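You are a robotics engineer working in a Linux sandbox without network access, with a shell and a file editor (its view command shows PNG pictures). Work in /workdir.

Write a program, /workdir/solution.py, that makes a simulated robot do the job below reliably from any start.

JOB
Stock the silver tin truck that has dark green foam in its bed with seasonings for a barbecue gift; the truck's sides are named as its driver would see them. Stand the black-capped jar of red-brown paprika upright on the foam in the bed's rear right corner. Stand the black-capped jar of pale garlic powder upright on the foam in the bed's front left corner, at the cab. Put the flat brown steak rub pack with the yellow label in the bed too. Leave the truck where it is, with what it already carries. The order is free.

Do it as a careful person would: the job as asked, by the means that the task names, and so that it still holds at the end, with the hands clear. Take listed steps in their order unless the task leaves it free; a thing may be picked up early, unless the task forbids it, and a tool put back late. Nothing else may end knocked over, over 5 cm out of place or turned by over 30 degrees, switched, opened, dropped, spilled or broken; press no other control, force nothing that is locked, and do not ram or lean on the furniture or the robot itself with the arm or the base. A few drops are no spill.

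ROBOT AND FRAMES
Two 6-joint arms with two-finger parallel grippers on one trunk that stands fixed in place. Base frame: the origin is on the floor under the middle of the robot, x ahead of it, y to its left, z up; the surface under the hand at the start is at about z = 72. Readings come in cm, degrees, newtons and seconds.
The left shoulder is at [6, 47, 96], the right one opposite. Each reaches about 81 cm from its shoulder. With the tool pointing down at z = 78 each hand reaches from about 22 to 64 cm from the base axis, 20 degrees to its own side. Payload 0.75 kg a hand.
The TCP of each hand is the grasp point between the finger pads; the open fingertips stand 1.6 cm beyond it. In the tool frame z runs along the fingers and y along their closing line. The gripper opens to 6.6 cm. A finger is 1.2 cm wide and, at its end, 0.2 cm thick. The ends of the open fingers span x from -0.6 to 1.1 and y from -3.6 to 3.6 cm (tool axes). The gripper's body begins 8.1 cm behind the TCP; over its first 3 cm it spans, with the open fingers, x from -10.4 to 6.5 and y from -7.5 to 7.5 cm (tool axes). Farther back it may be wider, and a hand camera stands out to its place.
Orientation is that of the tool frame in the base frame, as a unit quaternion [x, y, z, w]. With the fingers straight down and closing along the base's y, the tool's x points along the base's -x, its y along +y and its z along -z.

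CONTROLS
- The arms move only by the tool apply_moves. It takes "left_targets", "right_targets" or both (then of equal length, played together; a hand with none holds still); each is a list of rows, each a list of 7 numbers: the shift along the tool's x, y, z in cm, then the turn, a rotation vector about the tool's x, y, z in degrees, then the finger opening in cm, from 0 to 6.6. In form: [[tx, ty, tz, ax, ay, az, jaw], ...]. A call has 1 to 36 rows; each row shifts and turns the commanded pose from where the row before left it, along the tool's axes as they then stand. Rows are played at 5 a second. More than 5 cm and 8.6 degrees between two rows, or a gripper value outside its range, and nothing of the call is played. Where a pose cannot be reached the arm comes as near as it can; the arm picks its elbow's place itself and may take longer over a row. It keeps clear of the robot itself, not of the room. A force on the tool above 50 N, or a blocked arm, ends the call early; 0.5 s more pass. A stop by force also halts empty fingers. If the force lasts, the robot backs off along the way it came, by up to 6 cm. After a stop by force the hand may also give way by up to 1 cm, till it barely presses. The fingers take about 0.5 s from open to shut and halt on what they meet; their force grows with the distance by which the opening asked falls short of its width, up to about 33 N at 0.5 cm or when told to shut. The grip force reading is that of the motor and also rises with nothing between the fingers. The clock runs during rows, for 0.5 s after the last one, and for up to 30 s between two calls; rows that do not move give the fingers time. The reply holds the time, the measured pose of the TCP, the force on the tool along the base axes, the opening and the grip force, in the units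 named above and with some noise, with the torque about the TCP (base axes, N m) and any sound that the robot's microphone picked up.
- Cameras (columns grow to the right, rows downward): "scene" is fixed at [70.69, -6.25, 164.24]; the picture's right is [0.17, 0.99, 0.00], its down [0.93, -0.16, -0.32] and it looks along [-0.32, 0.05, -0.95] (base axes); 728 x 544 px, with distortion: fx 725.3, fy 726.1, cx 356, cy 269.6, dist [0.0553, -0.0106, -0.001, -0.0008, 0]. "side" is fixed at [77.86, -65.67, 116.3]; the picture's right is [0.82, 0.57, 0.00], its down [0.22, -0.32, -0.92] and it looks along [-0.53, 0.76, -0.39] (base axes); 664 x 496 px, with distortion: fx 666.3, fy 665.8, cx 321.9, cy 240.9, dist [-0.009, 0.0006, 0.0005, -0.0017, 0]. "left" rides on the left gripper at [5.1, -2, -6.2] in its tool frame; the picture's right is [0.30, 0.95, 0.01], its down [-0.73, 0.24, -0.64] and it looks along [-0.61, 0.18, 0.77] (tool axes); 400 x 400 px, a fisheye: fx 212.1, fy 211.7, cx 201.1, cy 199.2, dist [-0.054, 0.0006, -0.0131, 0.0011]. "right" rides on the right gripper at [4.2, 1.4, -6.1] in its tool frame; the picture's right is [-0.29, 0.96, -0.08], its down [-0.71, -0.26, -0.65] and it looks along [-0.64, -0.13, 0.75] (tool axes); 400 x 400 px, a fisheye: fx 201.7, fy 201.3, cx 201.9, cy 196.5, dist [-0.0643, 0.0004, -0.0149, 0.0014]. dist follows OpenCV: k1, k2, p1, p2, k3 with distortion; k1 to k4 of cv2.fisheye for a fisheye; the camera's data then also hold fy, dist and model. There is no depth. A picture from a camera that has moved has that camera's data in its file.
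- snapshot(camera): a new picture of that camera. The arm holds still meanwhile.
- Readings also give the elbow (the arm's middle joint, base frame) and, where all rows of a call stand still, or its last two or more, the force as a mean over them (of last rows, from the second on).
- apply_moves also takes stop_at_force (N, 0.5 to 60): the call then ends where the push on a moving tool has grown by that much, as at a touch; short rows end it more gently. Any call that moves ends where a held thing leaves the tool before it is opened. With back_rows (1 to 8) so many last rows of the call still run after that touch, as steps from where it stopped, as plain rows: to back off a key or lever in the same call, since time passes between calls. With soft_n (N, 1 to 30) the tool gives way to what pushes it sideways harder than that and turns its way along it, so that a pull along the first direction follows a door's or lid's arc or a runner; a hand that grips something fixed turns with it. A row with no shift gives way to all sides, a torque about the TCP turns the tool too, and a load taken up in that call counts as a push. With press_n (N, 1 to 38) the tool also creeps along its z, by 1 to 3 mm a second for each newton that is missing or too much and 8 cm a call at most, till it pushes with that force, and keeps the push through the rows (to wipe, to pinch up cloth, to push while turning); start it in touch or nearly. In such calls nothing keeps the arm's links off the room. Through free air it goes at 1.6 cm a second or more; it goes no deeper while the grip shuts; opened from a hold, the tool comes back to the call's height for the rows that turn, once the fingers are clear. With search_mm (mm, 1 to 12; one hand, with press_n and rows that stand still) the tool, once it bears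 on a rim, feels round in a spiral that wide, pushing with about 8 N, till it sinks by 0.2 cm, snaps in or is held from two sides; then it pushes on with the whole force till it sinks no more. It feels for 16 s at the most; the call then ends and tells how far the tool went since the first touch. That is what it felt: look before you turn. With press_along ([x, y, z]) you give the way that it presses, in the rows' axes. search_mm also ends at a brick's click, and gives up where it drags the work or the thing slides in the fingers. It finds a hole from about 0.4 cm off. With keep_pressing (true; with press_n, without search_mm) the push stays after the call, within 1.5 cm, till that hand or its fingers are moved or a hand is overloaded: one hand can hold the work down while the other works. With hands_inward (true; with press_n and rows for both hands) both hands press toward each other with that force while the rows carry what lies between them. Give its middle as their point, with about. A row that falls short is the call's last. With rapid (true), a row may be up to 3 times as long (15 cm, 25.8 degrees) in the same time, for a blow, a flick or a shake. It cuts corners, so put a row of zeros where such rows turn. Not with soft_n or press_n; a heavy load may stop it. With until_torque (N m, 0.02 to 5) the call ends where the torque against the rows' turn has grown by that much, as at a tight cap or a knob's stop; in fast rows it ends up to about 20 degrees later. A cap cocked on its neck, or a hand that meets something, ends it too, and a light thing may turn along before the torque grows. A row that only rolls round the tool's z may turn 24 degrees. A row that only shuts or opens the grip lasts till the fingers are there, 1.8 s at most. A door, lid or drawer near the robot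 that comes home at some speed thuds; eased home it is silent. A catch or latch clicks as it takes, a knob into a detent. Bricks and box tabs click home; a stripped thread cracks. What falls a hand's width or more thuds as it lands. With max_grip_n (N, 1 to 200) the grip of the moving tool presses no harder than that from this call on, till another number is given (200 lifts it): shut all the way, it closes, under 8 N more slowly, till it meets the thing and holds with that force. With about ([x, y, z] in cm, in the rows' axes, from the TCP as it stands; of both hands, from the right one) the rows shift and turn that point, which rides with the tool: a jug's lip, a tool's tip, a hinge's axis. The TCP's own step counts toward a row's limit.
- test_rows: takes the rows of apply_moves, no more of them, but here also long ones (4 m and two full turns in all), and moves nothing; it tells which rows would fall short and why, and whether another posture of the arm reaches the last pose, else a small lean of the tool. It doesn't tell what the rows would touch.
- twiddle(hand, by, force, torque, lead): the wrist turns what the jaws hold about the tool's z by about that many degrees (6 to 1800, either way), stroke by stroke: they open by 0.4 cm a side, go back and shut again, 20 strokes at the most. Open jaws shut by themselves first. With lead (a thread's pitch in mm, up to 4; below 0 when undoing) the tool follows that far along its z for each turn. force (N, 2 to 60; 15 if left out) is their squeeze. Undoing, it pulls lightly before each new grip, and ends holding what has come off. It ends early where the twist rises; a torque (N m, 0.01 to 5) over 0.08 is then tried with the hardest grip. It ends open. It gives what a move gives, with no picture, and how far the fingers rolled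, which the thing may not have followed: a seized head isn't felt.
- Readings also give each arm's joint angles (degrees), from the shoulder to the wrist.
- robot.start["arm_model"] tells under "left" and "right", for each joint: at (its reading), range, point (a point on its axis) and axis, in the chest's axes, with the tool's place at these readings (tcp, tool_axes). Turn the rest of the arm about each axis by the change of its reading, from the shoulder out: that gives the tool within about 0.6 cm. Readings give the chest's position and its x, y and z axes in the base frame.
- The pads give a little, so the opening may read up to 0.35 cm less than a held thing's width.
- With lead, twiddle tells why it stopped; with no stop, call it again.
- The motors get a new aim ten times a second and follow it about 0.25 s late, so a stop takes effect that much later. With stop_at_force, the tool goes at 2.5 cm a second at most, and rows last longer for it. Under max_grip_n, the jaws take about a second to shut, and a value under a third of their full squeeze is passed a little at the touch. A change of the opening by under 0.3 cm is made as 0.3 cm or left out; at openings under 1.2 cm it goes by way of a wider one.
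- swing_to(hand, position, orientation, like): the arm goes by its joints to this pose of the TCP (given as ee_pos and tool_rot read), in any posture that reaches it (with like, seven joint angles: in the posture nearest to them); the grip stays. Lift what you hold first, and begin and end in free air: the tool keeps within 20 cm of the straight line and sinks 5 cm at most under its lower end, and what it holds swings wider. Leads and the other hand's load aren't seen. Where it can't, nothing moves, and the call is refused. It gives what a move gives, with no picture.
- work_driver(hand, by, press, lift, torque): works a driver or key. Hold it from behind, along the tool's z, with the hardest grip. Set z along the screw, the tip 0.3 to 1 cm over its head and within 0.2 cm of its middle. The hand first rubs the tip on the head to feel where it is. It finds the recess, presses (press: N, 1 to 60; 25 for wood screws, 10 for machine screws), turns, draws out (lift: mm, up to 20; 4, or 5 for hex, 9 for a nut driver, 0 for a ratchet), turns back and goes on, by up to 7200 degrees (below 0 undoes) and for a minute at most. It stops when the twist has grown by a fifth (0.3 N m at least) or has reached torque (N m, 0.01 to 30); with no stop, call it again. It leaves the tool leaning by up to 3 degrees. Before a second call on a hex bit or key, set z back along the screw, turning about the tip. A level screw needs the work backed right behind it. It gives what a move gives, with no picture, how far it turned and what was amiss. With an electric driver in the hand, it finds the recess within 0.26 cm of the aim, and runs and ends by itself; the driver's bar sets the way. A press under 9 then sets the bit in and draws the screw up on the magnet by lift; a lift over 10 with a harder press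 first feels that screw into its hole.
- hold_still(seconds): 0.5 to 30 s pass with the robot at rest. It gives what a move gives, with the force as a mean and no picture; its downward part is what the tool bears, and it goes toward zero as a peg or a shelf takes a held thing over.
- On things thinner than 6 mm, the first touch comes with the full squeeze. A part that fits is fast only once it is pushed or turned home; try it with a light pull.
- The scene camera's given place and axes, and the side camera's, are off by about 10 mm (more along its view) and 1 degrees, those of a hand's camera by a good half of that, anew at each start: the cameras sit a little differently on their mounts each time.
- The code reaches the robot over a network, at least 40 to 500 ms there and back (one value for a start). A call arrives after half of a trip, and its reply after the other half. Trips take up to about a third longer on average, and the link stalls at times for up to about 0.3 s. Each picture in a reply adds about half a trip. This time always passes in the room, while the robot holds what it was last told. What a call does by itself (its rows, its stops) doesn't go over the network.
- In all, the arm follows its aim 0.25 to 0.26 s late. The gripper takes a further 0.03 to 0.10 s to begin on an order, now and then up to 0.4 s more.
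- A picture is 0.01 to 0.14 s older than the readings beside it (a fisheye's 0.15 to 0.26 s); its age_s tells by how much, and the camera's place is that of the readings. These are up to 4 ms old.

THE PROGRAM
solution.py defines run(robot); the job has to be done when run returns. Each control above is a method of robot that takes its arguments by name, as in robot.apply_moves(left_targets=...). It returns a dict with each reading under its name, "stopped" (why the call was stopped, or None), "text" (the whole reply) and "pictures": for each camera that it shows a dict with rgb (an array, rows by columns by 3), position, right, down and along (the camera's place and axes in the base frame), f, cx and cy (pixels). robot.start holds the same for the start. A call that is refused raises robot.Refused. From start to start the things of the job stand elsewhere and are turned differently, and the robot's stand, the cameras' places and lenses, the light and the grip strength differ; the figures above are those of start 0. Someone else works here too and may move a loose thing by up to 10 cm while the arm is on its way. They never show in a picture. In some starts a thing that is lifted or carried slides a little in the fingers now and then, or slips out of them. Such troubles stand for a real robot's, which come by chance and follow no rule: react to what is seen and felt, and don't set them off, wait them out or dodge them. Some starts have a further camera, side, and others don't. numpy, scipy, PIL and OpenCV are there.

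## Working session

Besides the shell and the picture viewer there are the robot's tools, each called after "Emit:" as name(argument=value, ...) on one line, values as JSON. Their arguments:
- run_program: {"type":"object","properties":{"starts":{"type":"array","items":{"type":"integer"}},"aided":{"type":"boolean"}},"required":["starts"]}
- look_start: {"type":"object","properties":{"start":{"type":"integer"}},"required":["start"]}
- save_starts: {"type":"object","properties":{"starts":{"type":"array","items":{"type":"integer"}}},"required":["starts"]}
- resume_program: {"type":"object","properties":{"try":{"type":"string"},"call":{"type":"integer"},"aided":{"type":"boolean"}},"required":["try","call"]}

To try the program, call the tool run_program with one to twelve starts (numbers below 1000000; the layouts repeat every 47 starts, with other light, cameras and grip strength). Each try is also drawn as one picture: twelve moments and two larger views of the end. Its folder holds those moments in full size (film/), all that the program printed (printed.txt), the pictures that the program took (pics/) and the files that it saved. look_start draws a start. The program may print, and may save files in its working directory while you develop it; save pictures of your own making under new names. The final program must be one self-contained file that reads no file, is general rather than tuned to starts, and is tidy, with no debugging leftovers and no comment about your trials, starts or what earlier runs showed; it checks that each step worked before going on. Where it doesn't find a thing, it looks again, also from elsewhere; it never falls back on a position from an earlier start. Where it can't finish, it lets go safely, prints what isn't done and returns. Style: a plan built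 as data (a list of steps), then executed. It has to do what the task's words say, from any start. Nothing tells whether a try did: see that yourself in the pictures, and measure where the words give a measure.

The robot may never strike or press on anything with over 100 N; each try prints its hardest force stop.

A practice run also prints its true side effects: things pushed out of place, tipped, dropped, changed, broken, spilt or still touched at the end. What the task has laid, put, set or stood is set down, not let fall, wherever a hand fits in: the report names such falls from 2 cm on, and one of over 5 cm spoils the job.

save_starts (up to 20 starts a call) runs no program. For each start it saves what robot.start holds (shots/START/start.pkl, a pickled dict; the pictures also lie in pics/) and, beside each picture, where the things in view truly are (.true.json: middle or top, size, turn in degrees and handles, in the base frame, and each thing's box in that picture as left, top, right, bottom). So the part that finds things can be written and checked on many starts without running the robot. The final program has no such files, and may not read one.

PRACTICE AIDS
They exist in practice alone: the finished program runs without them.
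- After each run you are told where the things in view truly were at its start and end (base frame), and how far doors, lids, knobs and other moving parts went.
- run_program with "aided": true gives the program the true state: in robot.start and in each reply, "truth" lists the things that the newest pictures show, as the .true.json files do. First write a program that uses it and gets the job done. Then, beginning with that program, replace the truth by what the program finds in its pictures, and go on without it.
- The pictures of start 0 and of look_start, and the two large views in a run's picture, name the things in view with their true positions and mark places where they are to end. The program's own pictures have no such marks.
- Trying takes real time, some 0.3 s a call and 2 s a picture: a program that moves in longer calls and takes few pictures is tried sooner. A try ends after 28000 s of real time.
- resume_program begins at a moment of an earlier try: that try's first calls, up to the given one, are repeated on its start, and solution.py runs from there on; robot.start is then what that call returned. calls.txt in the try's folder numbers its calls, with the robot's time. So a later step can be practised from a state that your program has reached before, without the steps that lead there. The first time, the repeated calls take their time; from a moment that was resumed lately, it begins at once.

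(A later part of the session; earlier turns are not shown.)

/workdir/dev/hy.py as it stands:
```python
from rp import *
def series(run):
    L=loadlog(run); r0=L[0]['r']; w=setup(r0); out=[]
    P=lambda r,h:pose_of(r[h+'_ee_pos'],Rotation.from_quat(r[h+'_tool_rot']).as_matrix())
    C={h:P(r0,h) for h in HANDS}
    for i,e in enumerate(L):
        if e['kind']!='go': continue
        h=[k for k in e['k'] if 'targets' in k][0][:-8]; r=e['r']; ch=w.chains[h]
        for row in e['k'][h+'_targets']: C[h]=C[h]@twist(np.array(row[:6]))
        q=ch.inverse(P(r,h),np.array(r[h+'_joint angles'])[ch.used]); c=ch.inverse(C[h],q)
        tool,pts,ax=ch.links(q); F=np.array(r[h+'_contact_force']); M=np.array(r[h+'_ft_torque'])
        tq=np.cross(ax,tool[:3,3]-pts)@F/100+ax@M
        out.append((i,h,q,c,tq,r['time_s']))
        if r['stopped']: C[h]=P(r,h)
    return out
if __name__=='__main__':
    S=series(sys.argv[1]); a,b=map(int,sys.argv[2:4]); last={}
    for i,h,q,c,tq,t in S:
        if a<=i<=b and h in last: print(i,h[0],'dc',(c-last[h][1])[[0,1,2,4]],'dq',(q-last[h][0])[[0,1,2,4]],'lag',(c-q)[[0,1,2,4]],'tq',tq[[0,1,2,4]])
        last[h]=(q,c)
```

```bash
cd /workdir && cat src/e_finder.py src/f_rig.py
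```

```text
# ---------------------------------------------------------------- finding things

def resting_spread(shape, pose, slide, spin, rise=0.0, tip=0.0):
    """The spread of a pose, along its own axes, for a thing that rests on something level."""
    up = np.abs(pose[2, :3])
    spread = np.r_[slide * (1 - up) + rise * up, tip * (1 - up) + spin * up]
    spread[5] *= not shape.is_round
    return spread


def in_bed(world, points):
    if "truck" not in world.things:
        return np.zeros(np.shape(points)[:-1], bool)
    local = apply(np.linalg.inv(world.placement("truck")), points)
    return np.all(np.abs(local[..., :2]) < Truck.bed, axis=-1)


def resemblance(world, view, shape, placements):
    """How well the colours in the view agree with the shape in each of these placements."""
    eyes = (np.linalg.inv(placements) @ world.camera(view)[:, 3])[:, :3]
    scores = 1.0
    for colour, points in shape.patches(eyes):
        placed = points @ placements[:, :3, :3].transpose(0, 2, 1) + placements[:, None, :3, 3]
        scores = scores * sample(view.colour(colour), world.pixels(view, placed)).mean(1)
    return np.sqrt(scores)


def likely_poses(world, views, shape, posture, refuted):
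    """A few poses, on the table or on the foam, at which the views show the shape's colours."""
    xs, ys = np.arange(16, 70, 0.5), np.arange(-58, 58, 0.5)
    floor = lattice(xs, ys, world.belief["table"])
    floor[:, 2] += Truck.foot * in_bed(world, floor)
    footing = shift(z=shape.foot)
    key = apply(posture @ footing, shape.key_point)
    evidence = 0
    for view in views:
        seen = sample(view.colour(shape.key_colour), world.pixels(view, floor + key * Z)).reshape(len(xs), -1)
        evidence += cv2.morphologyEx(cv2.GaussianBlur(seen, (0, 0), 1.5), cv2.MORPH_TOPHAT, np.ones((25, 25)))
    spots = floor[np.argsort(-evidence.ravel())[:1500]]
    yaws = [0] if shape.is_round and lean(posture) < 1 else range(0, 360, 15)
    poses = np.tile([turn(yaw * Z) @ shift(*-key[:2]) @ posture for yaw in yaws], (len(spots), 1, 1))
    spots = np.repeat(spots, len(yaws), axis=0)
    poses[:, :3, 3] += spots
    scores = sum(resemblance(world, view, shape, poses @ footing) ** 2 for view in views)
    for pose in refuted:
        scores[np.linalg.norm((poses - pose) @ [*shape.key_point, 1], axis=1) < 2.5] = 0
    for _ in range(4):
        best = np.argmax(scores)
        if scores[best] > 0.05:
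            yield poses[best]
        scores[np.linalg.norm(spots - spots[best], axis=1) < 3] = 0


def shows_other_spice(world, views, name):
    """Whether the strip under a jar's cap is plainly red for garlic, or plainly pale for paprika."""
    jar, rednesses, sharpness = world.things[name].shape, [], []
    for view in views:
        placement = world.placement(name, view)
        eyes = relative(placement, world.camera(view))[None, :3, 3]
        label, strip = (world.pixels(view, apply(placement, jar.front(eyes, np.linspace(*span, 6)))).reshape(6, -1, 2)
                        for span in ((1.2, 3.6), (6.0, 7.0)))
        tints = sample(view.tints, strip).mean(1) - np.clip(sample(view.tints, label).mean((0, 1)), -0.05, 0.05)
        rednesses.append(np.max(tints @ (0, 1, -0.5)))
        sharpness.append(np.linalg.norm(strip[0, 2] - strip[-1, 2]))
    world.red = np.average(rednesses, weights=np.power(sharpness, 3))
    return max(sharpness) > 3.5 and (np.average(rednesses, weights=np.power(sharpness, 3)) > 0.07) != jar.red


def outline_support(world, views, name):
    """Match a thing in the views by its edges alone."""
    return sum(world.match(view, name, 0.08) for view in views)


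def confirm(world, views, name):
    """Match a thing in the views. Gives how strongly they bear it out; 0 leaves the belief as it was."""
    shape, before = world.things[name].shape, copy.deepcopy(world.belief)
    support, witnesses = 0.0, []
    world.note, world.red = [], 0
    for view in views:
        world.attend(view)
        kept = copy.deepcopy(world.belief)
        quality = world.match(view, name)
        likeness = resemblance(world, view, shape, world.placement(name, view)[None])[0]
        world.note += [world.last.quality, world.last.surprise, likeness]
        if quality and likeness > 0.2:
            support += quality * likeness
            witnesses.append(view)
        else:
            world.belief = kept
    if witnesses and isinstance(shape, Jar) and shows_other_spice(world, witnesses, name):
        world.belief, support = before, 0.0
    return support


def find(world, views, name, shape, postures, refuted=()):
    """Search the views for a thing and enter the best guess in the world. Tells whether there is one."""
    world.things.pop(name, None)
    before = world.belief
    guesses = [pose for posture in postures for pose in likely_poses(world, views, shape, posture, refuted)]
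    best_support, best_belief, best_thing = 0.15, before, None
    world.sup = []
    for pose in guesses:
        world.belief = copy.deepcopy(before)
        on_foam = float(in_bed(world, pose[:3, 3]))
        spread = resting_spread(shape, pose, 0.7, 8, 0.03 + 0.4 * on_foam, 6 * on_foam)
        world.put(name, shape, "table", relative(world.pose("table"), pose), spread)
        placement = world.placement(name)[None]
        likeness = [resemblance(world, view, shape, placement)[0] for view in views]
        support = confirm(world, [views[i] for i in np.argsort(likeness)[::-1][:5] if likeness[i] > 0.15], name)
        world.sup.append(support)
        thing = world.things.pop(name)
        if support > best_support:
            best_support, best_belief, best_thing = support, world.belief, thing
    world.belief = best_belief
    if best_thing:
        world.things[name] = best_thing
    return best_thing is not None


# ---------------------------------------------------------------- the robot

class Setback(Exception):
    """Something has not worked."""


def rows_between(a, b, jaw):
    """Rows for apply_moves from one pose to another, none of them too long."""
    count = int(max(distance(a, b) / 4.8, np.linalg.norm(turn_of(relative(a, b))) / 8.3)) + 1
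    poses = [blend(a, b, part) for part in np.linspace(0, 1, count + 1)]
    steps = [relative(before, after) for before, after in zip(poses, poses[1:])]
    return [[*step[:3, 3].tolist(), *turn_of(step).tolist(), jaw] for step in steps]


class Rig:
    """Moves the hands to true poses, allowing for the friction in the joints, and takes pictures."""
    DROOP = np.array([0, 1.0, 0.3, 0, 0, 0])    # how far each joint hangs below its command
    WEIGHTS = np.array([1, 1, 0.45])            # a miss in height matters less than one to the side

    def __init__(self, robot):
        self.robot, start = robot, robot.start
        chest = pose_of(start["chest position"], np.transpose(start["chest axes"]))
        self.chains = {hand: Chain(start["arm_model"][hand], chest) for hand in HANDS}
        self.jaws = dict.fromkeys(HANDS, OPEN)
        self.lead = {hand: np.zeros(6) for hand in HANDS}
        self.stickiness = {hand: np.ones(6) for hand in HANDS}
        self.read(start)
        self.mounts = {hand: relative(chain.forward(self.joints[hand]), camera_pose(start["pictures"][hand]))
                       for hand, chain in self.chains.items()}
        self.world = World(self.chains, self.mounts)

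    def read(self, reply):
        self.joints, self.openings = {}, {}
        for hand, chain in self.chains.items():
            tool = pose_of(reply[f"{hand}_ee_pos"], Rotation.from_quat(reply[f"{hand}_tool_rot"]).as_matrix())
            self.joints[hand] = chain.inverse(tool, np.array(reply[f"{hand}_joint angles"])[chain.used])
            self.openings[hand] = reply[f"{hand}_opening"]

    def tool(self, hand):
        return self.world.pose(hand, self)

    def holds(self, hand):
        return self.jaws[hand] == 0 and self.openings[hand] > 0.15

    def snapshot(self, camera):
        time.sleep(0.7)     # a picture is older than its readings, so the arm has to be at rest
        picture = self.robot.snapshot(camera=camera)["pictures"][camera]
        if camera in HANDS:
            tool = camera_pose(picture) @ np.linalg.inv(self.mounts[camera])
            self.joints[camera] = self.chains[camera].inverse(tool, self.joints[camera])
        view = View(camera, picture, dict(self.joints), dict(self.openings))
        self.world.attend(view)
        return view

    def play(self, hand, rows, **options):
        self.world.forget_play()
        for first in range(0, len(rows), 36):
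            try:
                reply = self.robot.apply_moves(**{f"{hand}_targets": rows[first:first + 36]}, **options)
            except self.robot.Refused as refusal:
                raise Setback(f"a move was refused ({refusal})") from None
            self.read(reply)
            if reply["stopped"]:
                self.lead[hand] = self.DROOP.copy()
                raise Setback(f"the {hand} arm was stopped ({reply['stopped']})")

    def friction(self, hand):
        """By how much each joint's command has to lead before the joint moves."""
        points = self.chains[hand].links(self.joints[hand])[1]
        stretch = np.linalg.norm((points[4] - points[1])[:2])
        return self.stickiness[hand] * (0.15, 0.45 + 0.013 * stretch, 0.4, 0.1, 0.16, 0.14)

    def follow(self, hand, path):
        """Lead the joints along a path of readings."""
        chain, friction, lead = self.chains[hand], self.friction(hand), self.lead[hand]
        reached = turning_point = self.joints[hand]
        commands = [reached + lead]
        for joints in path:
            moves = np.abs(joints - reached) > 0.03
            way = np.sign(joints - reached)
            turning_point = np.where(moves & (way * lead < 0), reached, turning_point)
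            lead = np.where(moves, way * np.maximum(friction, way * lead), lead)
            if len(commands) == 1:
                commands.append(reached + lead)
            reached = np.where(moves, joints, reached)
            commands.append(reached + lead)
        poses = [chain.forward(command - self.DROOP) for command in commands + commands[-1:]]
        self.play(hand, [row for a, b in zip(poses, poses[1:]) for row in rows_between(a, b, self.jaws[hand])])
        travel, lag = self.joints[hand] - turning_point, commands[-1] - self.joints[hand]
        self.lead[hand] = np.where(np.abs(travel) > 4, np.sign(travel) * friction, lag)

    def move(self, hand, target, step=2.5):
        """Take the hand along a straight line, by about this much in each row."""
        chain, error = self.chains[hand], self.world.joint_error(hand)
        joints = chain.posture(target)
        if joints is None:
            raise Setback(f"a pose is out of the {hand} arm's reach")
        self.follow(hand, chain.glide(self.joints[hand] + error, joints, step) - error)

    def nudge(self, hand, point, offset):
        """Shift a point of the tool a little; shoulder and elbow, which stick most, turn back only if need be."""
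        joints, way = self.joints[hand], np.sign(self.lead[hand])
        tool, points, axes = self.chains[hand].links(joints)
        rates = np.radians(np.cross(axes, apply(tool, point) - points)) * self.WEIGHTS
        system = np.vstack([rates.T, 0.1 * np.eye(6)]), np.r_[offset * self.WEIGHTS, np.zeros(6)]
        for one_way in ((0, 1, 1, 0, 0, 0), (0, 1, 0, 0, 0, 0), 0):
            bounds = np.where(way * one_way > 0, 0, -np.inf), np.where(way * one_way < 0, 0, np.inf)
            change = lsq_linear(*system, bounds).x
            if np.linalg.norm(system[0] @ change - system[1]) < 0.13:
                break
        turns_back = (change * way < 0) & (np.abs(change) > 0.03)
        self.follow(hand, [joints + change])
        shortfall = np.sign(change) * (joints + change - self.joints[hand]) / self.friction(hand)
        self.stickiness[hand] = np.clip(self.stickiness[hand] + turns_back * np.clip(shortfall / 4, -0.06, 0.06), 0.5, 1.6)

    def settle(self, hand, target, point=np.zeros(3), tolerance=0.2, step=0.8):
        """Move, then nudge until this point of the tool is where the target puts it."""
        self.move(hand, target, step)
        for _ in range(8):
            miss = apply(target, point) - apply(self.tool(hand), point)
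            if np.linalg.norm(miss[:2]) < tolerance and abs(miss[2]) < max(tolerance, 0.3):
                break
            self.nudge(hand, point, miss)

    def set_jaws(self, hand, opening, rows=3, **options):
        self.jaws[hand] = float(opening)
        self.play(hand, [[0.0] * 6 + [self.jaws[hand]]] * rows, **options)
```

```bash
cd /workdir && cat src/g_planner.py
```

```text
# ---------------------------------------------------------------- planning

HAND_BALLS = np.array([(0, -5, -11, 3), (0, 0, -11, 3), (0, 5, -11, 3), (-7.5, 0, -11, 3),
                       (4, 0, -9.5, 2.5), (0, 0, -16, 4), (0, 0, -21, 4.5)])    # centres and radii


def gaps(world, points, ignore=None):
    """The distance of each point from the table, the robot's base plate and the things that stand about."""
    gap = points[..., 2] - world.belief["table"][0]
    obstacles = [(world.placement(name), thing.shape.solids) for name, thing in world.things.items()
                 if name != ignore and thing.carrier not in HANDS]
    for placement, boxes in obstacles + [(np.eye(4), BASE_PLATE)]:
        local = apply(np.linalg.inv(placement), points)[..., None, :]
        outside = np.maximum(boxes[:, 0] - local, local - boxes[:, 1])
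        signed = np.linalg.norm(np.maximum(outside, 0), axis=-1) + np.minimum(outside.max(-1), 0)
        gap = np.minimum(gap, signed.min(-1))
    return gap


def clearances(world, hand, tools, opening, ignore=None):
    """For each pose, the least gap round the hand and its load, and their least height over the table."""
    corners = [Fingers(opening).corners]
    if (load := world.load(hand)) not in (None, ignore):
        low, high = world.things[load].shape.solids[0]
        corners.append(apply(world.hold(load), lattice(*np.linspace(low, high, 3).T)))
    balls = np.vstack([np.pad(np.vstack(corners), [(0, 0), (0, 1)]), HAND_BALLS, [*world.mounts[hand][:3, 3], 2]])
    centres = np.array([apply(tool, balls[:, :3]) for tool in tools])
    heights = centres[..., 2] - world.belief["table"][0]
    return (gaps(world, centres, ignore) - balls[:, 3]).min(1), (heights - balls[:, 3]).min(1)


def awkwardness(chain, tool):
    """A cost for the posture that reaches a pose; infinite if there is no sound one."""
    joints = chain.posture(tool)
    if joints is None:
        return np.inf
    _, shoulder, elbow, roll, bend, spin = joints
    room = np.array([shoulder / 10, (elbow - 35) / 22, (125 - abs(roll)) / 70,
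                     (bend - 14) / 16, (120 - bend) / 25, (168 - abs(spin)) / 70])
    return 3 * np.sum(np.maximum(1 - room, 0) ** 2) + abs(roll) / 300 if room.min() > 0 else np.inf


def cheapest(world, hand, tools, opening, ignore=None, extra=0.0, least_gap=0.15):
    """The cost and the index of the best of these poses."""
    gap = clearances(world, hand, tools, opening, ignore)[0] - least_gap
    costs = np.where(gap > 0, extra + 3 * np.maximum(1 - gap / 0.9, 0) ** 2, np.inf)
    best = np.inf, 0
    for index in np.argsort(costs):
        if costs[index] < best[0]:
            best = min(best, (costs[index] + awkwardness(world.chains[hand], tools[index]), index))
    return best


def obscurity(world, name, poses, cameras):
    """A cost for each camera pose, by how much of the thing at the matching pose is hidden from it."""
    axis = [np.reshape(poses, (-1, 4, 4))[:, :3] @ (0, 0, height, 1) for height in (0.6, 2.5, 4.5, 7)]
    return sum(~world.unscreened(cameras[:, :3, 3], points, [name]) for points in axis)


def vantage(world, hand, point, swing, tilt, reach, name=None):
    """A pose whose camera shows the point, or the thing there, above the fingers, as near as may be to these wishes."""
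    outward = bearing(point - world.chains[hand].shoulder)
    changes = lattice(range(-60, 61, 20), (-20, -10, 0, 10), (0, 3, 7, 12, 20))
    tools = []
    for heading, tipped, away in changes + (outward + swing, tilt, reach):
        eye = point - away * tool_pose(point, heading, tipped + 16)[:3, 2]
        tools.append(tool_pose(eye, heading, tipped) @ shift(*-world.mounts[hand][:3, 3]))
    too_low = clearances(world, hand, tools, OPEN)[1] < 13
    extra = np.where(too_low, np.inf, np.abs(changes) @ (0.03, 0.05, 0.1))
    if name:
        pose, cameras = world.pose(name), np.array(tools) @ world.mounts[hand]
        edge_on = np.maximum(0.45 - np.abs(unit(cameras[:, :3, 3] - point) @ pose[:3, 1]), 0)
        extra += 1.5 * obscurity(world, name, pose, cameras) + 8 * edge_on * (not world.things[name].shape.is_round)
    cost, index = cheapest(world, hand, tools, OPEN, extra=extra, least_gap=3.5)
    if cost == np.inf:
        raise Setback(f"the {hand} hand has no place to look from")
    return tools[index]


def raised(chain, tool, height):
    """The pose at another height, drawn towards the shoulder as far as the reach requires."""
    tool = shift(z=height - tool[2, 3]) @ tool
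    inward = -level(bearing(apply(tool, -20 * Z) - chain.shoulder))
    for pull in np.arange(0, 20, 0.25):
        if chain.posture(shift(*pull * inward) @ tool) is not None:
            return shift(*pull * inward) @ tool
    raise Setback("the hand cannot be raised there")


def overpass(world, hand, start, target, opening):
    """The ends of the lowest level path between two poses that passes well over everything."""
    chain = world.chains[hand]
    for height in max(start[2, 3], target[2, 3]) + np.arange(0, 30, 1.5):
        ends = [raised(chain, tool, height) for tool in (start, target)]
        path = chain.glide(*map(chain.posture, ends), step=2)
        gap, headroom = clearances(world, hand, ends + [chain.forward(joints) for joints in path], opening)
        if gap.min() > 1.8 and headroom.min() > 11:
            return ends
    raise Setback(f"the {hand} hand has no clear path")


def cheapest_hold(world, hand, name, poses, grips, opening, least_gap=0.15):
    """The cost and the index of the best pair of a pose of the thing and a pose of the hand in the thing's frame."""
    tools = np.array(poses) @ np.array(grips)
    extra = 20 * np.abs(tools[:, 2, 1]) + obscurity(world, name, poses, tools @ world.mounts[hand])
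    return cheapest(world, hand, tools, opening, name, extra, least_gap)


@dataclass
class Grip:
    """A hand, its pose in the frame of the thing, and the thing's width between its fingers."""
    cost: float = np.inf
    hand: str = None
    pose: np.ndarray = None
    width: float = 0.0

    @property
    def opening(self):
        return min(OPEN, self.width + 2.6)


def best_grip(world, name, goals, reach_thing=True):
    """The best grip for taking the thing from where it is to one of these poses."""
    shape, scale, pose = world.things[name].shape, world.scale(name), world.pose(name)
    best = Grip()
    for hand, hold, tilt in itertools.product(HANDS, shape.holds, (25, 32, 18, 39, 10, 46, 55)):
        cost = hold.cost + ((tilt - 25) / 22) ** 2
        if cost > best.cost:
            continue
        grip = Grip(cost, hand, None, hold.width * scale[0])
        held = tool_pose((shape.height * scale[2] - hold.depth) * Z, 0, tilt) @ shift(-Fingers.middle, 0, -hold.retreat)
        poses = [turn(spin * Z) @ held for spin in hold.spins]
        grip.cost += cheapest_hold(world, hand, name, goals, poses[0], grip.width + 0.3, 0.05)[0]
        if reach_thing and grip.cost < best.cost:
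            cost, index = cheapest_hold(world, hand, name, pose, poses, grip.opening)
            grip.cost, grip.pose = grip.cost + cost, poses[index]
        best = min(best, grip, key=lambda candidate: candidate.cost)
    return best


def bare_spot(world, views, ignore):
    """A spot on the table, in easy reach of both hands, that the views show to be empty."""
    spots = lattice(range(28, 50), range(-24, 25), world.belief["table"])
    disc = np.vstack([radius * level(np.arange(0, 360, 30)) for radius in (1, 2.2, 3.4)])
    points = (spots[:, None] + disc).reshape(-1, 3)
    bare = np.max([sample(view.colour("bare"), world.pixels(view, points)) * world.in_sight(view, points)
                   for view in views], axis=0).reshape(len(spots), -1).mean(1)
    crowding = np.maximum(8 - gaps(world, spots + 8 * Z, ignore), 0)
    return spots[np.argmin(100 * (1 - bare) + crowding ** 2 + np.linalg.norm(spots[:, :2] - (31, 0), axis=1))]
```

```bash
cd /workdir && cat src/h_job.py
```

```text
# ---------------------------------------------------------------- the job

@dataclass
class Site:
    """A place for a thing's foot, in the frame of the truck or the table."""
    carrier: str
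    place: tuple
    yaws: tuple = tuple(range(0, 360, 6))   # how the thing may be turned there
    approach: tuple = ((0, 0, 4),)          # where the foot passes on its way, relative to the place
    precision: float = 0.3


@dataclass
class Step:
    """Stand a thing on a site."""
    name: str
    shape: Shape
    site: Site
    grip_force: float
    leeway: float       # how far from the place it may end
    most_lean: float


# The jars go into the hollows in the foam. The garlic jar comes in low and from the side,
# so that it eases the paper shreds next to its hollow aside instead of landing on them.
PLAN = [
    Step("garlic jar", Jar(red=False),
         Site("truck", (5.8, 2.65, -0.47), precision=0.11,
              approach=((-2.2, -4.0, 4), (-1.8, -4.0, 1.3), (-0.2, -2.6, 0.95), (-0.1, -1.2, 0.9), (0, 0.1, 0.9))),
         grip_force=25, leeway=1.5, most_lean=4.5),
    Step("paprika jar", Jar(red=True), Site("truck", (-5.25, -2.42, -0.3), precision=0.2),
         grip_force=25, leeway=1.5, most_lean=6),
    Step("steak rub pack", Pack(), Site("truck", (2.4, -2.3, 0), yaws=(*range(60, 121, 10), *range(240, 301, 10))),
         grip_force=12, leeway=12, most_lean=180),
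]
ATTEMPTS = 7
TRUCK_VIEWS = [(0, 20, 30), (-35, 30, 23), (0, 38, 23), (40, 30, 22), (10, 10, 23)]    # swing, tilt, reach
LOOKOUTS = [(38, 28), (38, -22), (33, 2), (30, -12), (50, -35), (50, 35), (28, -38), (28, 38), (55, 5), (55, -12)]


class Job:
    def __init__(self, robot):
        self.rig = Rig(robot)
        self.world = self.rig.world
        self.views = []     # pictures that show things where they now are
        self.sure = set()   # things whose place is known
        self.pattern = None     # of the thing that was picked last

    # Moving and looking

    def travel(self, hand, target):
        """Up, across and down."""
        rig = self.rig
        for pose in overpass(self.world, hand, rig.tool(hand), target, rig.openings[hand]) + [target]:
            if not np.allclose(relative(pose, rig.tool(hand)), np.eye(4), atol=[0.05, 0.05, 0.05, 1]):
                rig.move(hand, pose, 1.6 if self.world.load(hand) else 2.5)

    def park(self, *hands):
        for hand in hands:
            side = 1 if hand == "left" else -1
            target = tool_pose((40, 46 * side, 102), -50 * side, 12)
            if distance(self.rig.tool(hand), target) > 7:
                self.travel(hand, target)

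    def go(self, hand, target):
        self.park(*(other for other in HANDS if other != hand))
        self.travel(hand, target)

    def look_at(self, point, swing, tilt, reach, hand=None, name=None):
        hand = hand or HANDS[int(point[1] < 0)]
        self.go(hand, vantage(self.world, hand, np.array(point), swing, tilt, reach, name))
        self.views.append(self.rig.snapshot(hand))
        return self.views[-1]

    def look_afresh(self):
        self.park(*HANDS)
        self.views = [self.rig.snapshot(camera) for camera in ("scene", *HANDS)]

    def look_further(self, count):
        x, y = LOOKOUTS[count % len(LOOKOUTS)]
        self.look_at((x, y, self.world.belief["table"][0] + 4), -30 * np.sign(y), 20, 30)

    # Finding things

    def survey(self):
        """Find the truck, and calibrate both arms and all cameras on it."""
        world = self.world
        self.look_afresh()
        before, refuted = copy.deepcopy(world.belief), []
        for count in range(len(LOOKOUTS)):
            if find(world, self.views[-1:] if count else self.views[:1], "truck", Truck(), Truck.postures, refuted):
                if all(self.calibrate(hand) for hand in HANDS):
                    self.sure.add("truck")
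                    for other in range(3):
                        self.look_further(other)
                    return
                world.belief = copy.deepcopy(before)
                del world.things["truck"]
            self.look_further(-1 - count)
        raise Setback("the truck was not found")

    def calibrate(self, hand):
        middle = apply(self.world.pose("truck"), (2, 0, 1))
        return self.world.calibrate([self.look_at(middle, *wishes, hand) for wishes in TRUCK_VIEWS]) > 0.5

    def follow_truck(self, view):
        """Check that the truck is where it was, or nearly: it rolls at the lightest touch."""
        self.world.belief.loosen(("truck", "pose"), [0.12, 0, 0, 0, 0, 0])
        if not self.track([view], "truck", [(0.03, 0.1), (0.5, 2), (2, 6)], outline_support):
            self.sure.discard("truck")
            raise Setback("the truck is no longer where it was")

    def track(self, views, name, doubts, judge=None):
        """Confirm a thing, allowing for more and more of a shift and a turn. Tells whether it is there."""
        world, thing = self.world, self.world.things[name]
        before, outcomes = world.belief, []
        for doubt in doubts:
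            world.belief = copy.deepcopy(before)
            world.belief.loosen((name, "pose"), resting_spread(thing.shape, world.pose(name, self.rig), *doubt))
            outcomes.append(((judge or confirm)(world, views, name) * 0.88 ** len(outcomes), world.belief))
        support, belief = max(outcomes, key=lambda outcome: outcome[0])
        world.belief = belief if support else before
        return support

    def inspect(self, name, hand=None, rise=0.0, tip=0.0):
        """Look closely from two sides at where a thing should be. Tells whether it is there."""
        middle = apply(self.world.pose(name), 5 * Z)
        views = [self.look_at(middle, swing, 30, 19, hand, name) for swing in (35, -35)]
        return self.track(views, name, [(0.3, 6, rise, tip), (1, 20, 2 * rise, 3 * tip)]) > 0.4

    def locate(self, step):
        """Find a thing in the pictures at hand, or else in more and more new ones."""
        world, name = self.world, step.name
        refuted = [world.pose(other) for other in self.sure - {"truck"}]
        if name in world.things:
            last_seen = world.pose(name, self.rig)[:2, 3]
            self.look_afresh()
            for swing in (30, -30):
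                self.look_at((*last_seen, world.belief["table"][0] + 4), swing, 20, 30)
        for count in range(len(LOOKOUTS)):
            if find(world, self.views, name, step.shape, step.shape.postures, refuted):
                guess = world.pose(name)
                if self.inspect(name):
                    self.sure.add(name)
                    return
                refuted += [guess] * (count % 2)
                del world.things[name]
            self.look_further(count + 3)
        raise Setback(f"the {name} was not found")

    # Handling things

    def pick(self, step, grip):
        world, rig, name, hand = self.world, self.rig, step.name, grip.hand
        above = world.pose(name) @ grip.pose @ shift(z=-8)
        self.go(hand, raised(rig.chains[hand], above, above[2, 3] + 1))
        rig.set_jaws(hand, grip.opening)
        self.sure.discard(name)
        for back in (4.5, 0, 0):
            view = rig.snapshot(hand)
            if not self.track([view], name, [(0.1, 1), (0.8, 10)], outline_support):
                raise Setback(f"the {name} is no longer where it was")
            self.pattern = Pattern(world, view, name)
            rig.settle(hand, world.pose(name) @ grip.pose @ shift(z=-back))
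        world.hand_over(name, hand, rig)
        rig.set_jaws(hand, 0, rows=6, max_grip_n=step.grip_force)
        if abs(rig.openings[hand] - grip.width) > 0.7:
            self.let_go(hand)
            raise Setback(f"the fingers missed the {name}")
        rig.move(hand, raised(rig.chains[hand], rig.tool(hand), rig.tool(hand)[2, 3] + 2), 0.6)
        self.watch(hand)

    def watch(self, hand, carrier="table"):
        """Check that the hand still holds its load. Gives the load's pose relative to the truck or the table."""
        name, view = self.world.load(hand), self.rig.snapshot(hand)
        if not self.rig.holds(hand):
            raise Setback(f"the {name} has slipped out of the fingers")
        if carrier == "truck":
            self.follow_truck(view)
        if not self.pattern.follow(view):
            self.track([view], name, [(0.02, 0.2, 0.02, 0.2), (0.6, 3, 0.7, 8)])
        return relative(self.world.pose(carrier), self.world.pose(name, view))

    def put_down(self, hand, site):
        world, rig, name = self.world, self.rig, self.world.load(hand)
        cost, index = cheapest_hold(world, hand, name, self.poses_on(site), np.linalg.inv(world.hold(name)),
                                    rig.openings[hand] + 0.3, -0.15)
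        if cost == np.inf:
            raise Setback(f"the {name} cannot be stood there with this grip")

        def tool_for(offset):
            offset = world.pose(site.carrier)[:3, :3] @ offset
            return shift(*offset) @ self.poses_on(site)[index] @ np.linalg.inv(world.hold(name))

        def bring_to(offset, tolerance):
            self.watch(hand, site.carrier)
            rig.settle(hand, tool_for(offset), world.hold(name)[:3, 3], tolerance, 0.5)

        self.go(hand, tool_for(site.approach[0]))
        for offset in site.approach[1:]:
            bring_to(offset, 0.25)
        depth = -site.place[2]
        for _ in range(5):
            bring_to((depth + 1.4) * Z, 0.4)
            bring_to((depth + 0.45) * Z, site.precision)
            rig.move(hand, tool_for(-0.3 * Z), 0.25)
            shortfall = self.watch(hand, site.carrier)[2, 3] + depth
            if shortfall < 0.24:
                break
        if shortfall > 0.9 and site.carrier == "truck":
            raise Setback(f"something keeps the {name} off the foam")
        self.let_go(hand, site.carrier)
        view = rig.snapshot(hand)
        if site.carrier == "truck":
            self.follow_truck(view)
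        if not self.pattern.follow(view):
            raise Setback(f"the {name} did not stay where it was put")
        self.sure.add(name)

    def let_go(self, hand, carrier="table"):
        """Open the fingers as far as there is room, and draw them back."""
        world, rig, name = self.world, self.rig, self.world.load(hand)
        if name:
            world.hand_over(name, carrier, rig)
        openings = np.minimum(OPEN, rig.openings[hand] + np.array([2.4, 1.7, 1.1]))
        roomy = [opening for opening in openings if clearances(world, hand, [rig.tool(hand)], opening, name)[0] > 0]
        rig.set_jaws(hand, max(roomy, default=openings[-1]))
        back = rig.tool(hand) @ shift(z=-4.5)
        rig.move(hand, raised(rig.chains[hand], back, back[2, 3]), 0.6)
        rig.set_jaws(hand, OPEN, rows=1)

    def poses_on(self, site):
        foot = self.world.pose(site.carrier) @ shift(*site.place * self.world.scale(site.carrier))
        return [foot @ turn(yaw * Z) for yaw in site.yaws]

    def bare_site(self, name):
        return Site("table", bare_spot(self.world, self.views, name) * (1, 1, 0), tuple(range(0, 360, 15)), precision=0.6)

    def stock(self, step):
        """Take a thing to its site, or else stand it where it can be taken better."""
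        world, name, site = self.world, step.name, step.site
        grip = best_grip(world, name, self.poses_on(site))
        if grip.cost >= best_grip(world, name, self.poses_on(site), reach_thing=False).cost + 3.5:
            site = self.bare_site(name)
            grip = best_grip(world, name, self.poses_on(site))
        if grip.cost == np.inf:
            self.sure.discard(name)
            raise Setback(f"no hand can take the {name}")
        self.pick(step, grip)
        self.put_down(grip.hand, site)

    def free_hands(self):
        """After a setback: stand aside what a hand still holds, and open an empty one."""
        for hand in HANDS:
            if self.rig.jaws[hand] < OPEN:
                self.rig.set_jaws(hand, self.rig.jaws[hand])
                if self.world.load(hand) and self.rig.holds(hand):
                    self.put_down(hand, self.bare_site(self.world.load(hand)))
                else:
                    self.let_go(hand)

    # The plan

    def is_done(self, step):
        if not self.sure >= {step.name, "truck"}:
            return False
        pose = self.world.pose(step.name)
        miss = relative(self.world.placement("truck"), pose)[:3, 3] - step.site.place
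        return in_bed(self.world, apply(pose, 4 * Z)) and np.linalg.norm(miss) < step.leeway and lean(pose) < step.most_lean

    def execute(self, plan):
        attempts = collections.Counter()
        while steps := [step for step in plan if not self.is_done(step) and attempts[step.name] < ATTEMPTS]:
            unsure = [step for step in steps if step.name not in self.sure]
            step = unsure[-1] if unsure else steps[0]
            try:
                self.free_hands()
                if "truck" not in self.sure:
                    self.survey()
                elif step.name not in self.sure:
                    self.locate(step)
                else:
                    attempts[step.name] += 1
                    self.stock(step)
            except Setback as setback:
                attempts[step.name] += 1
                print(f"Setback: {setback}.")
        self.free_hands()
        self.park(*HANDS)
        for step in plan:
            if not self.is_done(step):
                print(f"Not done: the {step.name} is not in its place.")


def run(robot):
    Job(robot).execute(PLAN)
```

```bash
cd /workdir && cat dev/hook.py dev/rec.py dev/build.py dev/ed.py dev/o.sh; ls; ls runs 2>/dev/null | tail -20
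```

```text
import traceback
_run=run
def run(robot):
    R=Recorder(robot); G=globals(); S=dict(job=None,n=0,depth=0,snap=0,infind=0)
    def pr(*a): R.pr(f"{len(R.LOG)-1:3d} {R.last['time_s']:4.0f}",' '*S['depth']+' '.join(f'{x:.2f}' if isinstance(x,float) else str(x) for x in a))
    G['pr']=pr
    def tru(n):
        T=R.T; w=S['job'].world
        if n not in w.things or 'truck' not in w.things or n=='truck': return ''
        P=relative(w.pose('truck'),w.pose(n,S['job'].rig)); o=f' est{P[:3,3]} ln{np.degrees(P[:2,2]).round(1)}'
        if n in T and 'gift truck bed' in T:
            b=T['gift truck bed']; t=T[n]; c=apply(np.linalg.inv(shift(*b['top'])@turn(b['yaw']*Z)),t['centre'])
            o+=f" err{apply(P,t['size'][2]/2*Z)-c} tilt{t['tilt']} low{t['foot_top_z'][0]-b['top'][2]:.1f}"+('' if t in R.truth else ' (old)')
        return o
    G['tru']=tru
    def dump(w): return copy.deepcopy((w.belief.__dict__,{n:(type(t.shape).__name__,t.shape.__dict__,t.carrier,t.pose) for n,t in w.things.items()}))
    def hook(o,n,pre=None,post=None):
        f=G[n] if o is None else getattr(o,n)
        def g(*a,**k):
            if pre: pre(*a,**k)
            r=f(*a,**k)
            if post: post(r,*a,**k)
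            return r
        G.__setitem__(n,g) if o is None else setattr(o,n,g)
    hook(Job,'__init__',post=lambda r,j,*a:S.update(job=j))
    for n in('survey','locate','pick','put_down','let_go','stock','inspect','set_aside','seat','review'):
        if hasattr(Job,n): hook(Job,n,pre=lambda j,*a,n=n,**k:pr('>',n,*[getattr(x,'name',x) for x in a[:2] if isinstance(x,(str,Step))],*[tru(j.world.load(h)) for h in HANDS]))
    hook(Setback,'__init__',pre=lambda s,*a:pr('!!',*a))
    hook(World,'calibrate',post=lambda r,w,v:pr('cal',v[0].camera,w.fq,np.array(w.oq)))
    hook(None,'find',pre=lambda *a:S.update(infind=1),post=lambda r,w,v,n,*a:(S.update(infind=0),pr('find',n,np.array(w.sup),tru(n))))
    def conf(r,w,v,n):
        if not S['infind']: S.setdefault('notes',[]).append('/'.join(f'{x:.2f}'.lstrip('0') for x in w.note)+(f' r{w.red:.2f}' if w.red else ''))
    hook(None,'confirm',post=conf)
    hook(None,'outline_support',post=lambda r,w,v,n:S.setdefault('notes',[]).append(f'{w.last.quality:.2f}/{w.last.surprise:.1f}'))
    hook(Rig,'snapshot',post=lambda r,g,c:R.LOG[-1].update(prior=dump(g.world)))
    def trk(r,j,v,n,*a,**k):
        if n=='truck' and r>.7: S['tq']='T'+S.pop('notes')[0]; return
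        pr('trk',n[:3],float(r),'|'.join(S.pop('notes',[])),tru(n)); R.LOG[-1]['world']=dump(j.world)
    hook(Job,'track',post=trk)
    def fol(r,p,v): pr('pat',p.name[:3],float(p.note[0]),np.round(p.note[1],1) if np.abs(p.note[1]/p.SLIP).max()>.4 else '',S.pop('tq',''),tru(p.name)); R.LOG[-1]['world']=dump(p.world)
    hook(Pattern,'follow',post=fol)
    hook(None,'best_grip',post=lambda r,w,n,g,**k:pr('grip',n[:3],k,float(r.cost),r.hand,*([round(180-lean(r.pose)),r.pose[2,3],r.width] if r.pose is not None else [])))
    hook(Rig,'nudge',pre=lambda g,h,p,o:S.setdefault('miss',[]).append(o))
    def stl(r,g,h,t,point=np.zeros(3),*a,**k): pr('settle',*[(10*m).round(1) for m in S.pop('miss',[])+[apply(t,point)-apply(g.tool(h),point)]])
    hook(Rig,'settle',post=stl)
    try: _run(R)
    except Exception: R.pr(traceback.format_exc()[-900:]); print('CRASH')
    finally:
        for st in PLAN: pr('end',st.name[:3],tru(st.name))
        R.save()


import pickle
class Recorder:
    def __init__(s,robot): s.r=robot; s.start=robot.start; s.Refused=robot.Refused; s.LOG=[dict(kind='start',r=robot.start)]; s.last=robot.start; s.tag=''; s.T={}; s.tr(robot.start); s.out=open('out.txt','w')
    def pr(s,*a): print(*a,file=s.out,flush=True)
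    def tr(s,r):
        s.truth=r.get('truth',[])
        for t in s.truth: s.T[t['name']]=t
    def apply_moves(s,**k):
        r=s.last=s.r.apply_moves(**k); s.tr(r); s.LOG.append(dict(kind='go',r=r,k=k)); return r
    def snapshot(s,camera):
        r=s.r.snapshot(camera=camera); s.tr(r); s.LOG.append(dict(kind='snap',r=r,cam=camera,tag=s.tag,last=s.last)); return r
    def save(s): pickle.dump(s.LOG,open('log.pkl','wb'))
np.set_printoptions(suppress=True,linewidth=200,precision=2)
import glob,sys
src=''.join(open(f).read() for f in sorted(glob.glob('/workdir/src/*.py')))
open('/workdir/dev/sol.py','w').write(src)
if len(sys.argv)>1:
    open('/workdir/solution.py','w').write(src+''.join(open('/workdir/dev/'+f).read() for f in sys.argv[1:] if f!='final'))
def sub(f,a,b,n=1):
    f='/workdir/'+f; s=open(f).read(); assert s.count(a)>=1,(f,a); open(f,'w').write(s.replace(a,b) if n==0 else s.replace(a,b,n))
def between(f,a,b,new):
    """replace from the start of a up to (not including) b; b None = to the end"""
    f='/workdir/'+f; s=open(f).read(); i=s.index(a); j=len(s) if b is None else s.index(b,i+len(a)); open(f,'w').write(s[:i]+new+s[j:])
def add(f,new): open('/workdir/'+f,'a').write(new)
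#!/bin/bash
# o.sh RUN from to [grep]
awk -v a=${2:-0} -v b=${3:-9999} '$1>=a && $1<=b' /workdir/runs/$1/out.txt | grep -E "${4:-.}" | sed -E 's/^ *([0-9]+) +[0-9]+/\1/; s/ +/ /g; s/\[ /[/g; s/ \]/]/g; s/([^0-9])0\./\1./g; s/ ln\[-?\. -?\.\]//; s/ (jar|rub pack)//g' | cut -c1-${W:-150}
dev
pics
runs
shots
solution.py
src
start0
view
006_start8
007_start0
007_start12
007_start16
007_start32
007_start49
007_start56
007_start6
007_start61
008_start3
009_start3
009_start8
010_start0
010_start1
010_start3
010_start8
011_start0
011_start1
011_start3
011_start8
```

```bash
cd /workdir && cat dev/rp.py dev/g1.py dev/hy2.py; ls dev
```

```text
"""show snapshots with overlay: rp.py RUN call call ...  (p-prefixed call: prior)"""
from off import *
import sol
def loadlog(run): return pickle.load(open(f'/workdir/runs/{run}/log.pkl','rb'))
def restore(w,d):
    b,T=copy.deepcopy(d); w.belief.__dict__=b; w.things={}
    for n,(c,a,car,p) in T.items():
        s=getattr(sol,c).__new__(getattr(sol,c)); s.__dict__=a; w.things[n]=Thing(s,car,p)
def at(L,i,prior=False):
    w=setup(L[0]['r']); e=L[i]; v=mkview(w,e['cam'],e['r']['pictures'][e['cam']],e['last'])
    restore(w,e['prior'] if prior or 'world' not in e else e['world'])
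    w.current=v; return w,v
if __name__=='__main__':
    ims=[];lab=[]
    for a in sys.argv[1:]:
        if '_' in a: L=loadlog(a); r=a; continue
        w,v=at(L,int(a.lstrip('pn')),a[0]=='p')
        if a[0]=='n': w.things={}
        o=draw(w,v,k=2); ims.append(o[:520,40:760] if v.fisheye else cv2.resize(o,(696,520),interpolation=cv2.INTER_AREA)); lab.append(r+' '+a)
    cv2.imwrite('/workdir/view/a.png',montage(ims,min(3,len(ims)),.7 if len(ims)>2 else 1,lab))
from off import *
for s in range(int(sys.argv[1]),34,2):
    r0=pickle.load(open(f'../shots/{s}/start.pkl','rb')); w=setup(r0); v=mkview(w,'scene',r0['pictures']['scene'],r0); w.attend(v); t=time.time()
    ok=find(w,[v],'truck',Truck(),.15); b=truth(s)['gift truck bed'][0]
    print(s,ok,np.array(w.sup),(w.pose('truck')[:3,3]-b['top'],round(wrap(bearing(w.pose('truck')[:,0])-b['yaw']),1)) if ok else '',round(time.time()-t,1))
from hy import *
import glob
for run in [r.split('/')[-1] for p in sys.argv[1:] for r in sorted(glob.glob(f'/workdir/runs/{p}*'))]:
    S=series(run); o=run
    for h in HANDS:
        s=[x for x in S if x[1]==h]; A=[];b=[];A0=[];b0=[];W=[]
        for p,x in zip(s,s[1:]):
            dq=x[2]-p[2]; lag=x[3]-x[2]; q=x[2]
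            st=(30.6*np.sin(np.radians(q[1]+11.3))+30*np.sin(np.radians(q[1]+11.3+q[2]-11.3))-50)/10
            if abs(dq[1])>.25 and abs(dq[2])>.25 and np.abs(dq).max()<20: A.append([1,st,np.sign(dq[1]),np.sign(dq[1])*st,.5*np.sign(dq[2])]); b.append(lag[1]+.5*lag[2])
            if abs(dq[0])>.15: A0.append([1,np.sign(dq[0])]); b0.append(lag[0])
        if len(b)>14:
            f=least_squares(lambda x:np.array(A)@x-b,np.zeros(5),loss='cauchy',f_scale=.1); g=least_squares(lambda x:np.array(A0)@x-b0,np.zeros(2),loss='cauchy',f_scale=.1)
            o+=f' {h[0]}{len(b)} {f.x} {np.median(abs(f.fun)):.2f} y{g.x[1]:.2f}'
    print(o)
007_start0.st
007_start12.st
007_start16.st
007_start32.st
007_start49.st
007_start56.st
007_start6.st
ba.py
base0.py
build.py
cal0.pkl
cal12.pkl
cal16.pkl
cal32.pkl
cal49.pkl
cal56.pkl
cal6.pkl
calib.py
cam.py
df.py
ed.py
err.py
f1.py
f2.py
f3.py
f4.py
f5.py
f6.py
f7.py
f8.py
g1.py
g2.py
g3.py
g4.py
g5.py
g6.py
hook.py
hy.py
hy2.py
jl.py
k1.py
k2.py
k3.py
k4.py
k5.py
lg.py
mont.py
o.sh
o0
o1
off.py
p1.py
plate.py
rec.py
res.pkl
rp.py
rr.pkl
shape.pkl
show.py
snaps.py
sol.py
t1.py
t2.py
tab.py
tab2.py
tm.py
v1.py
x1.py
x2.py
```

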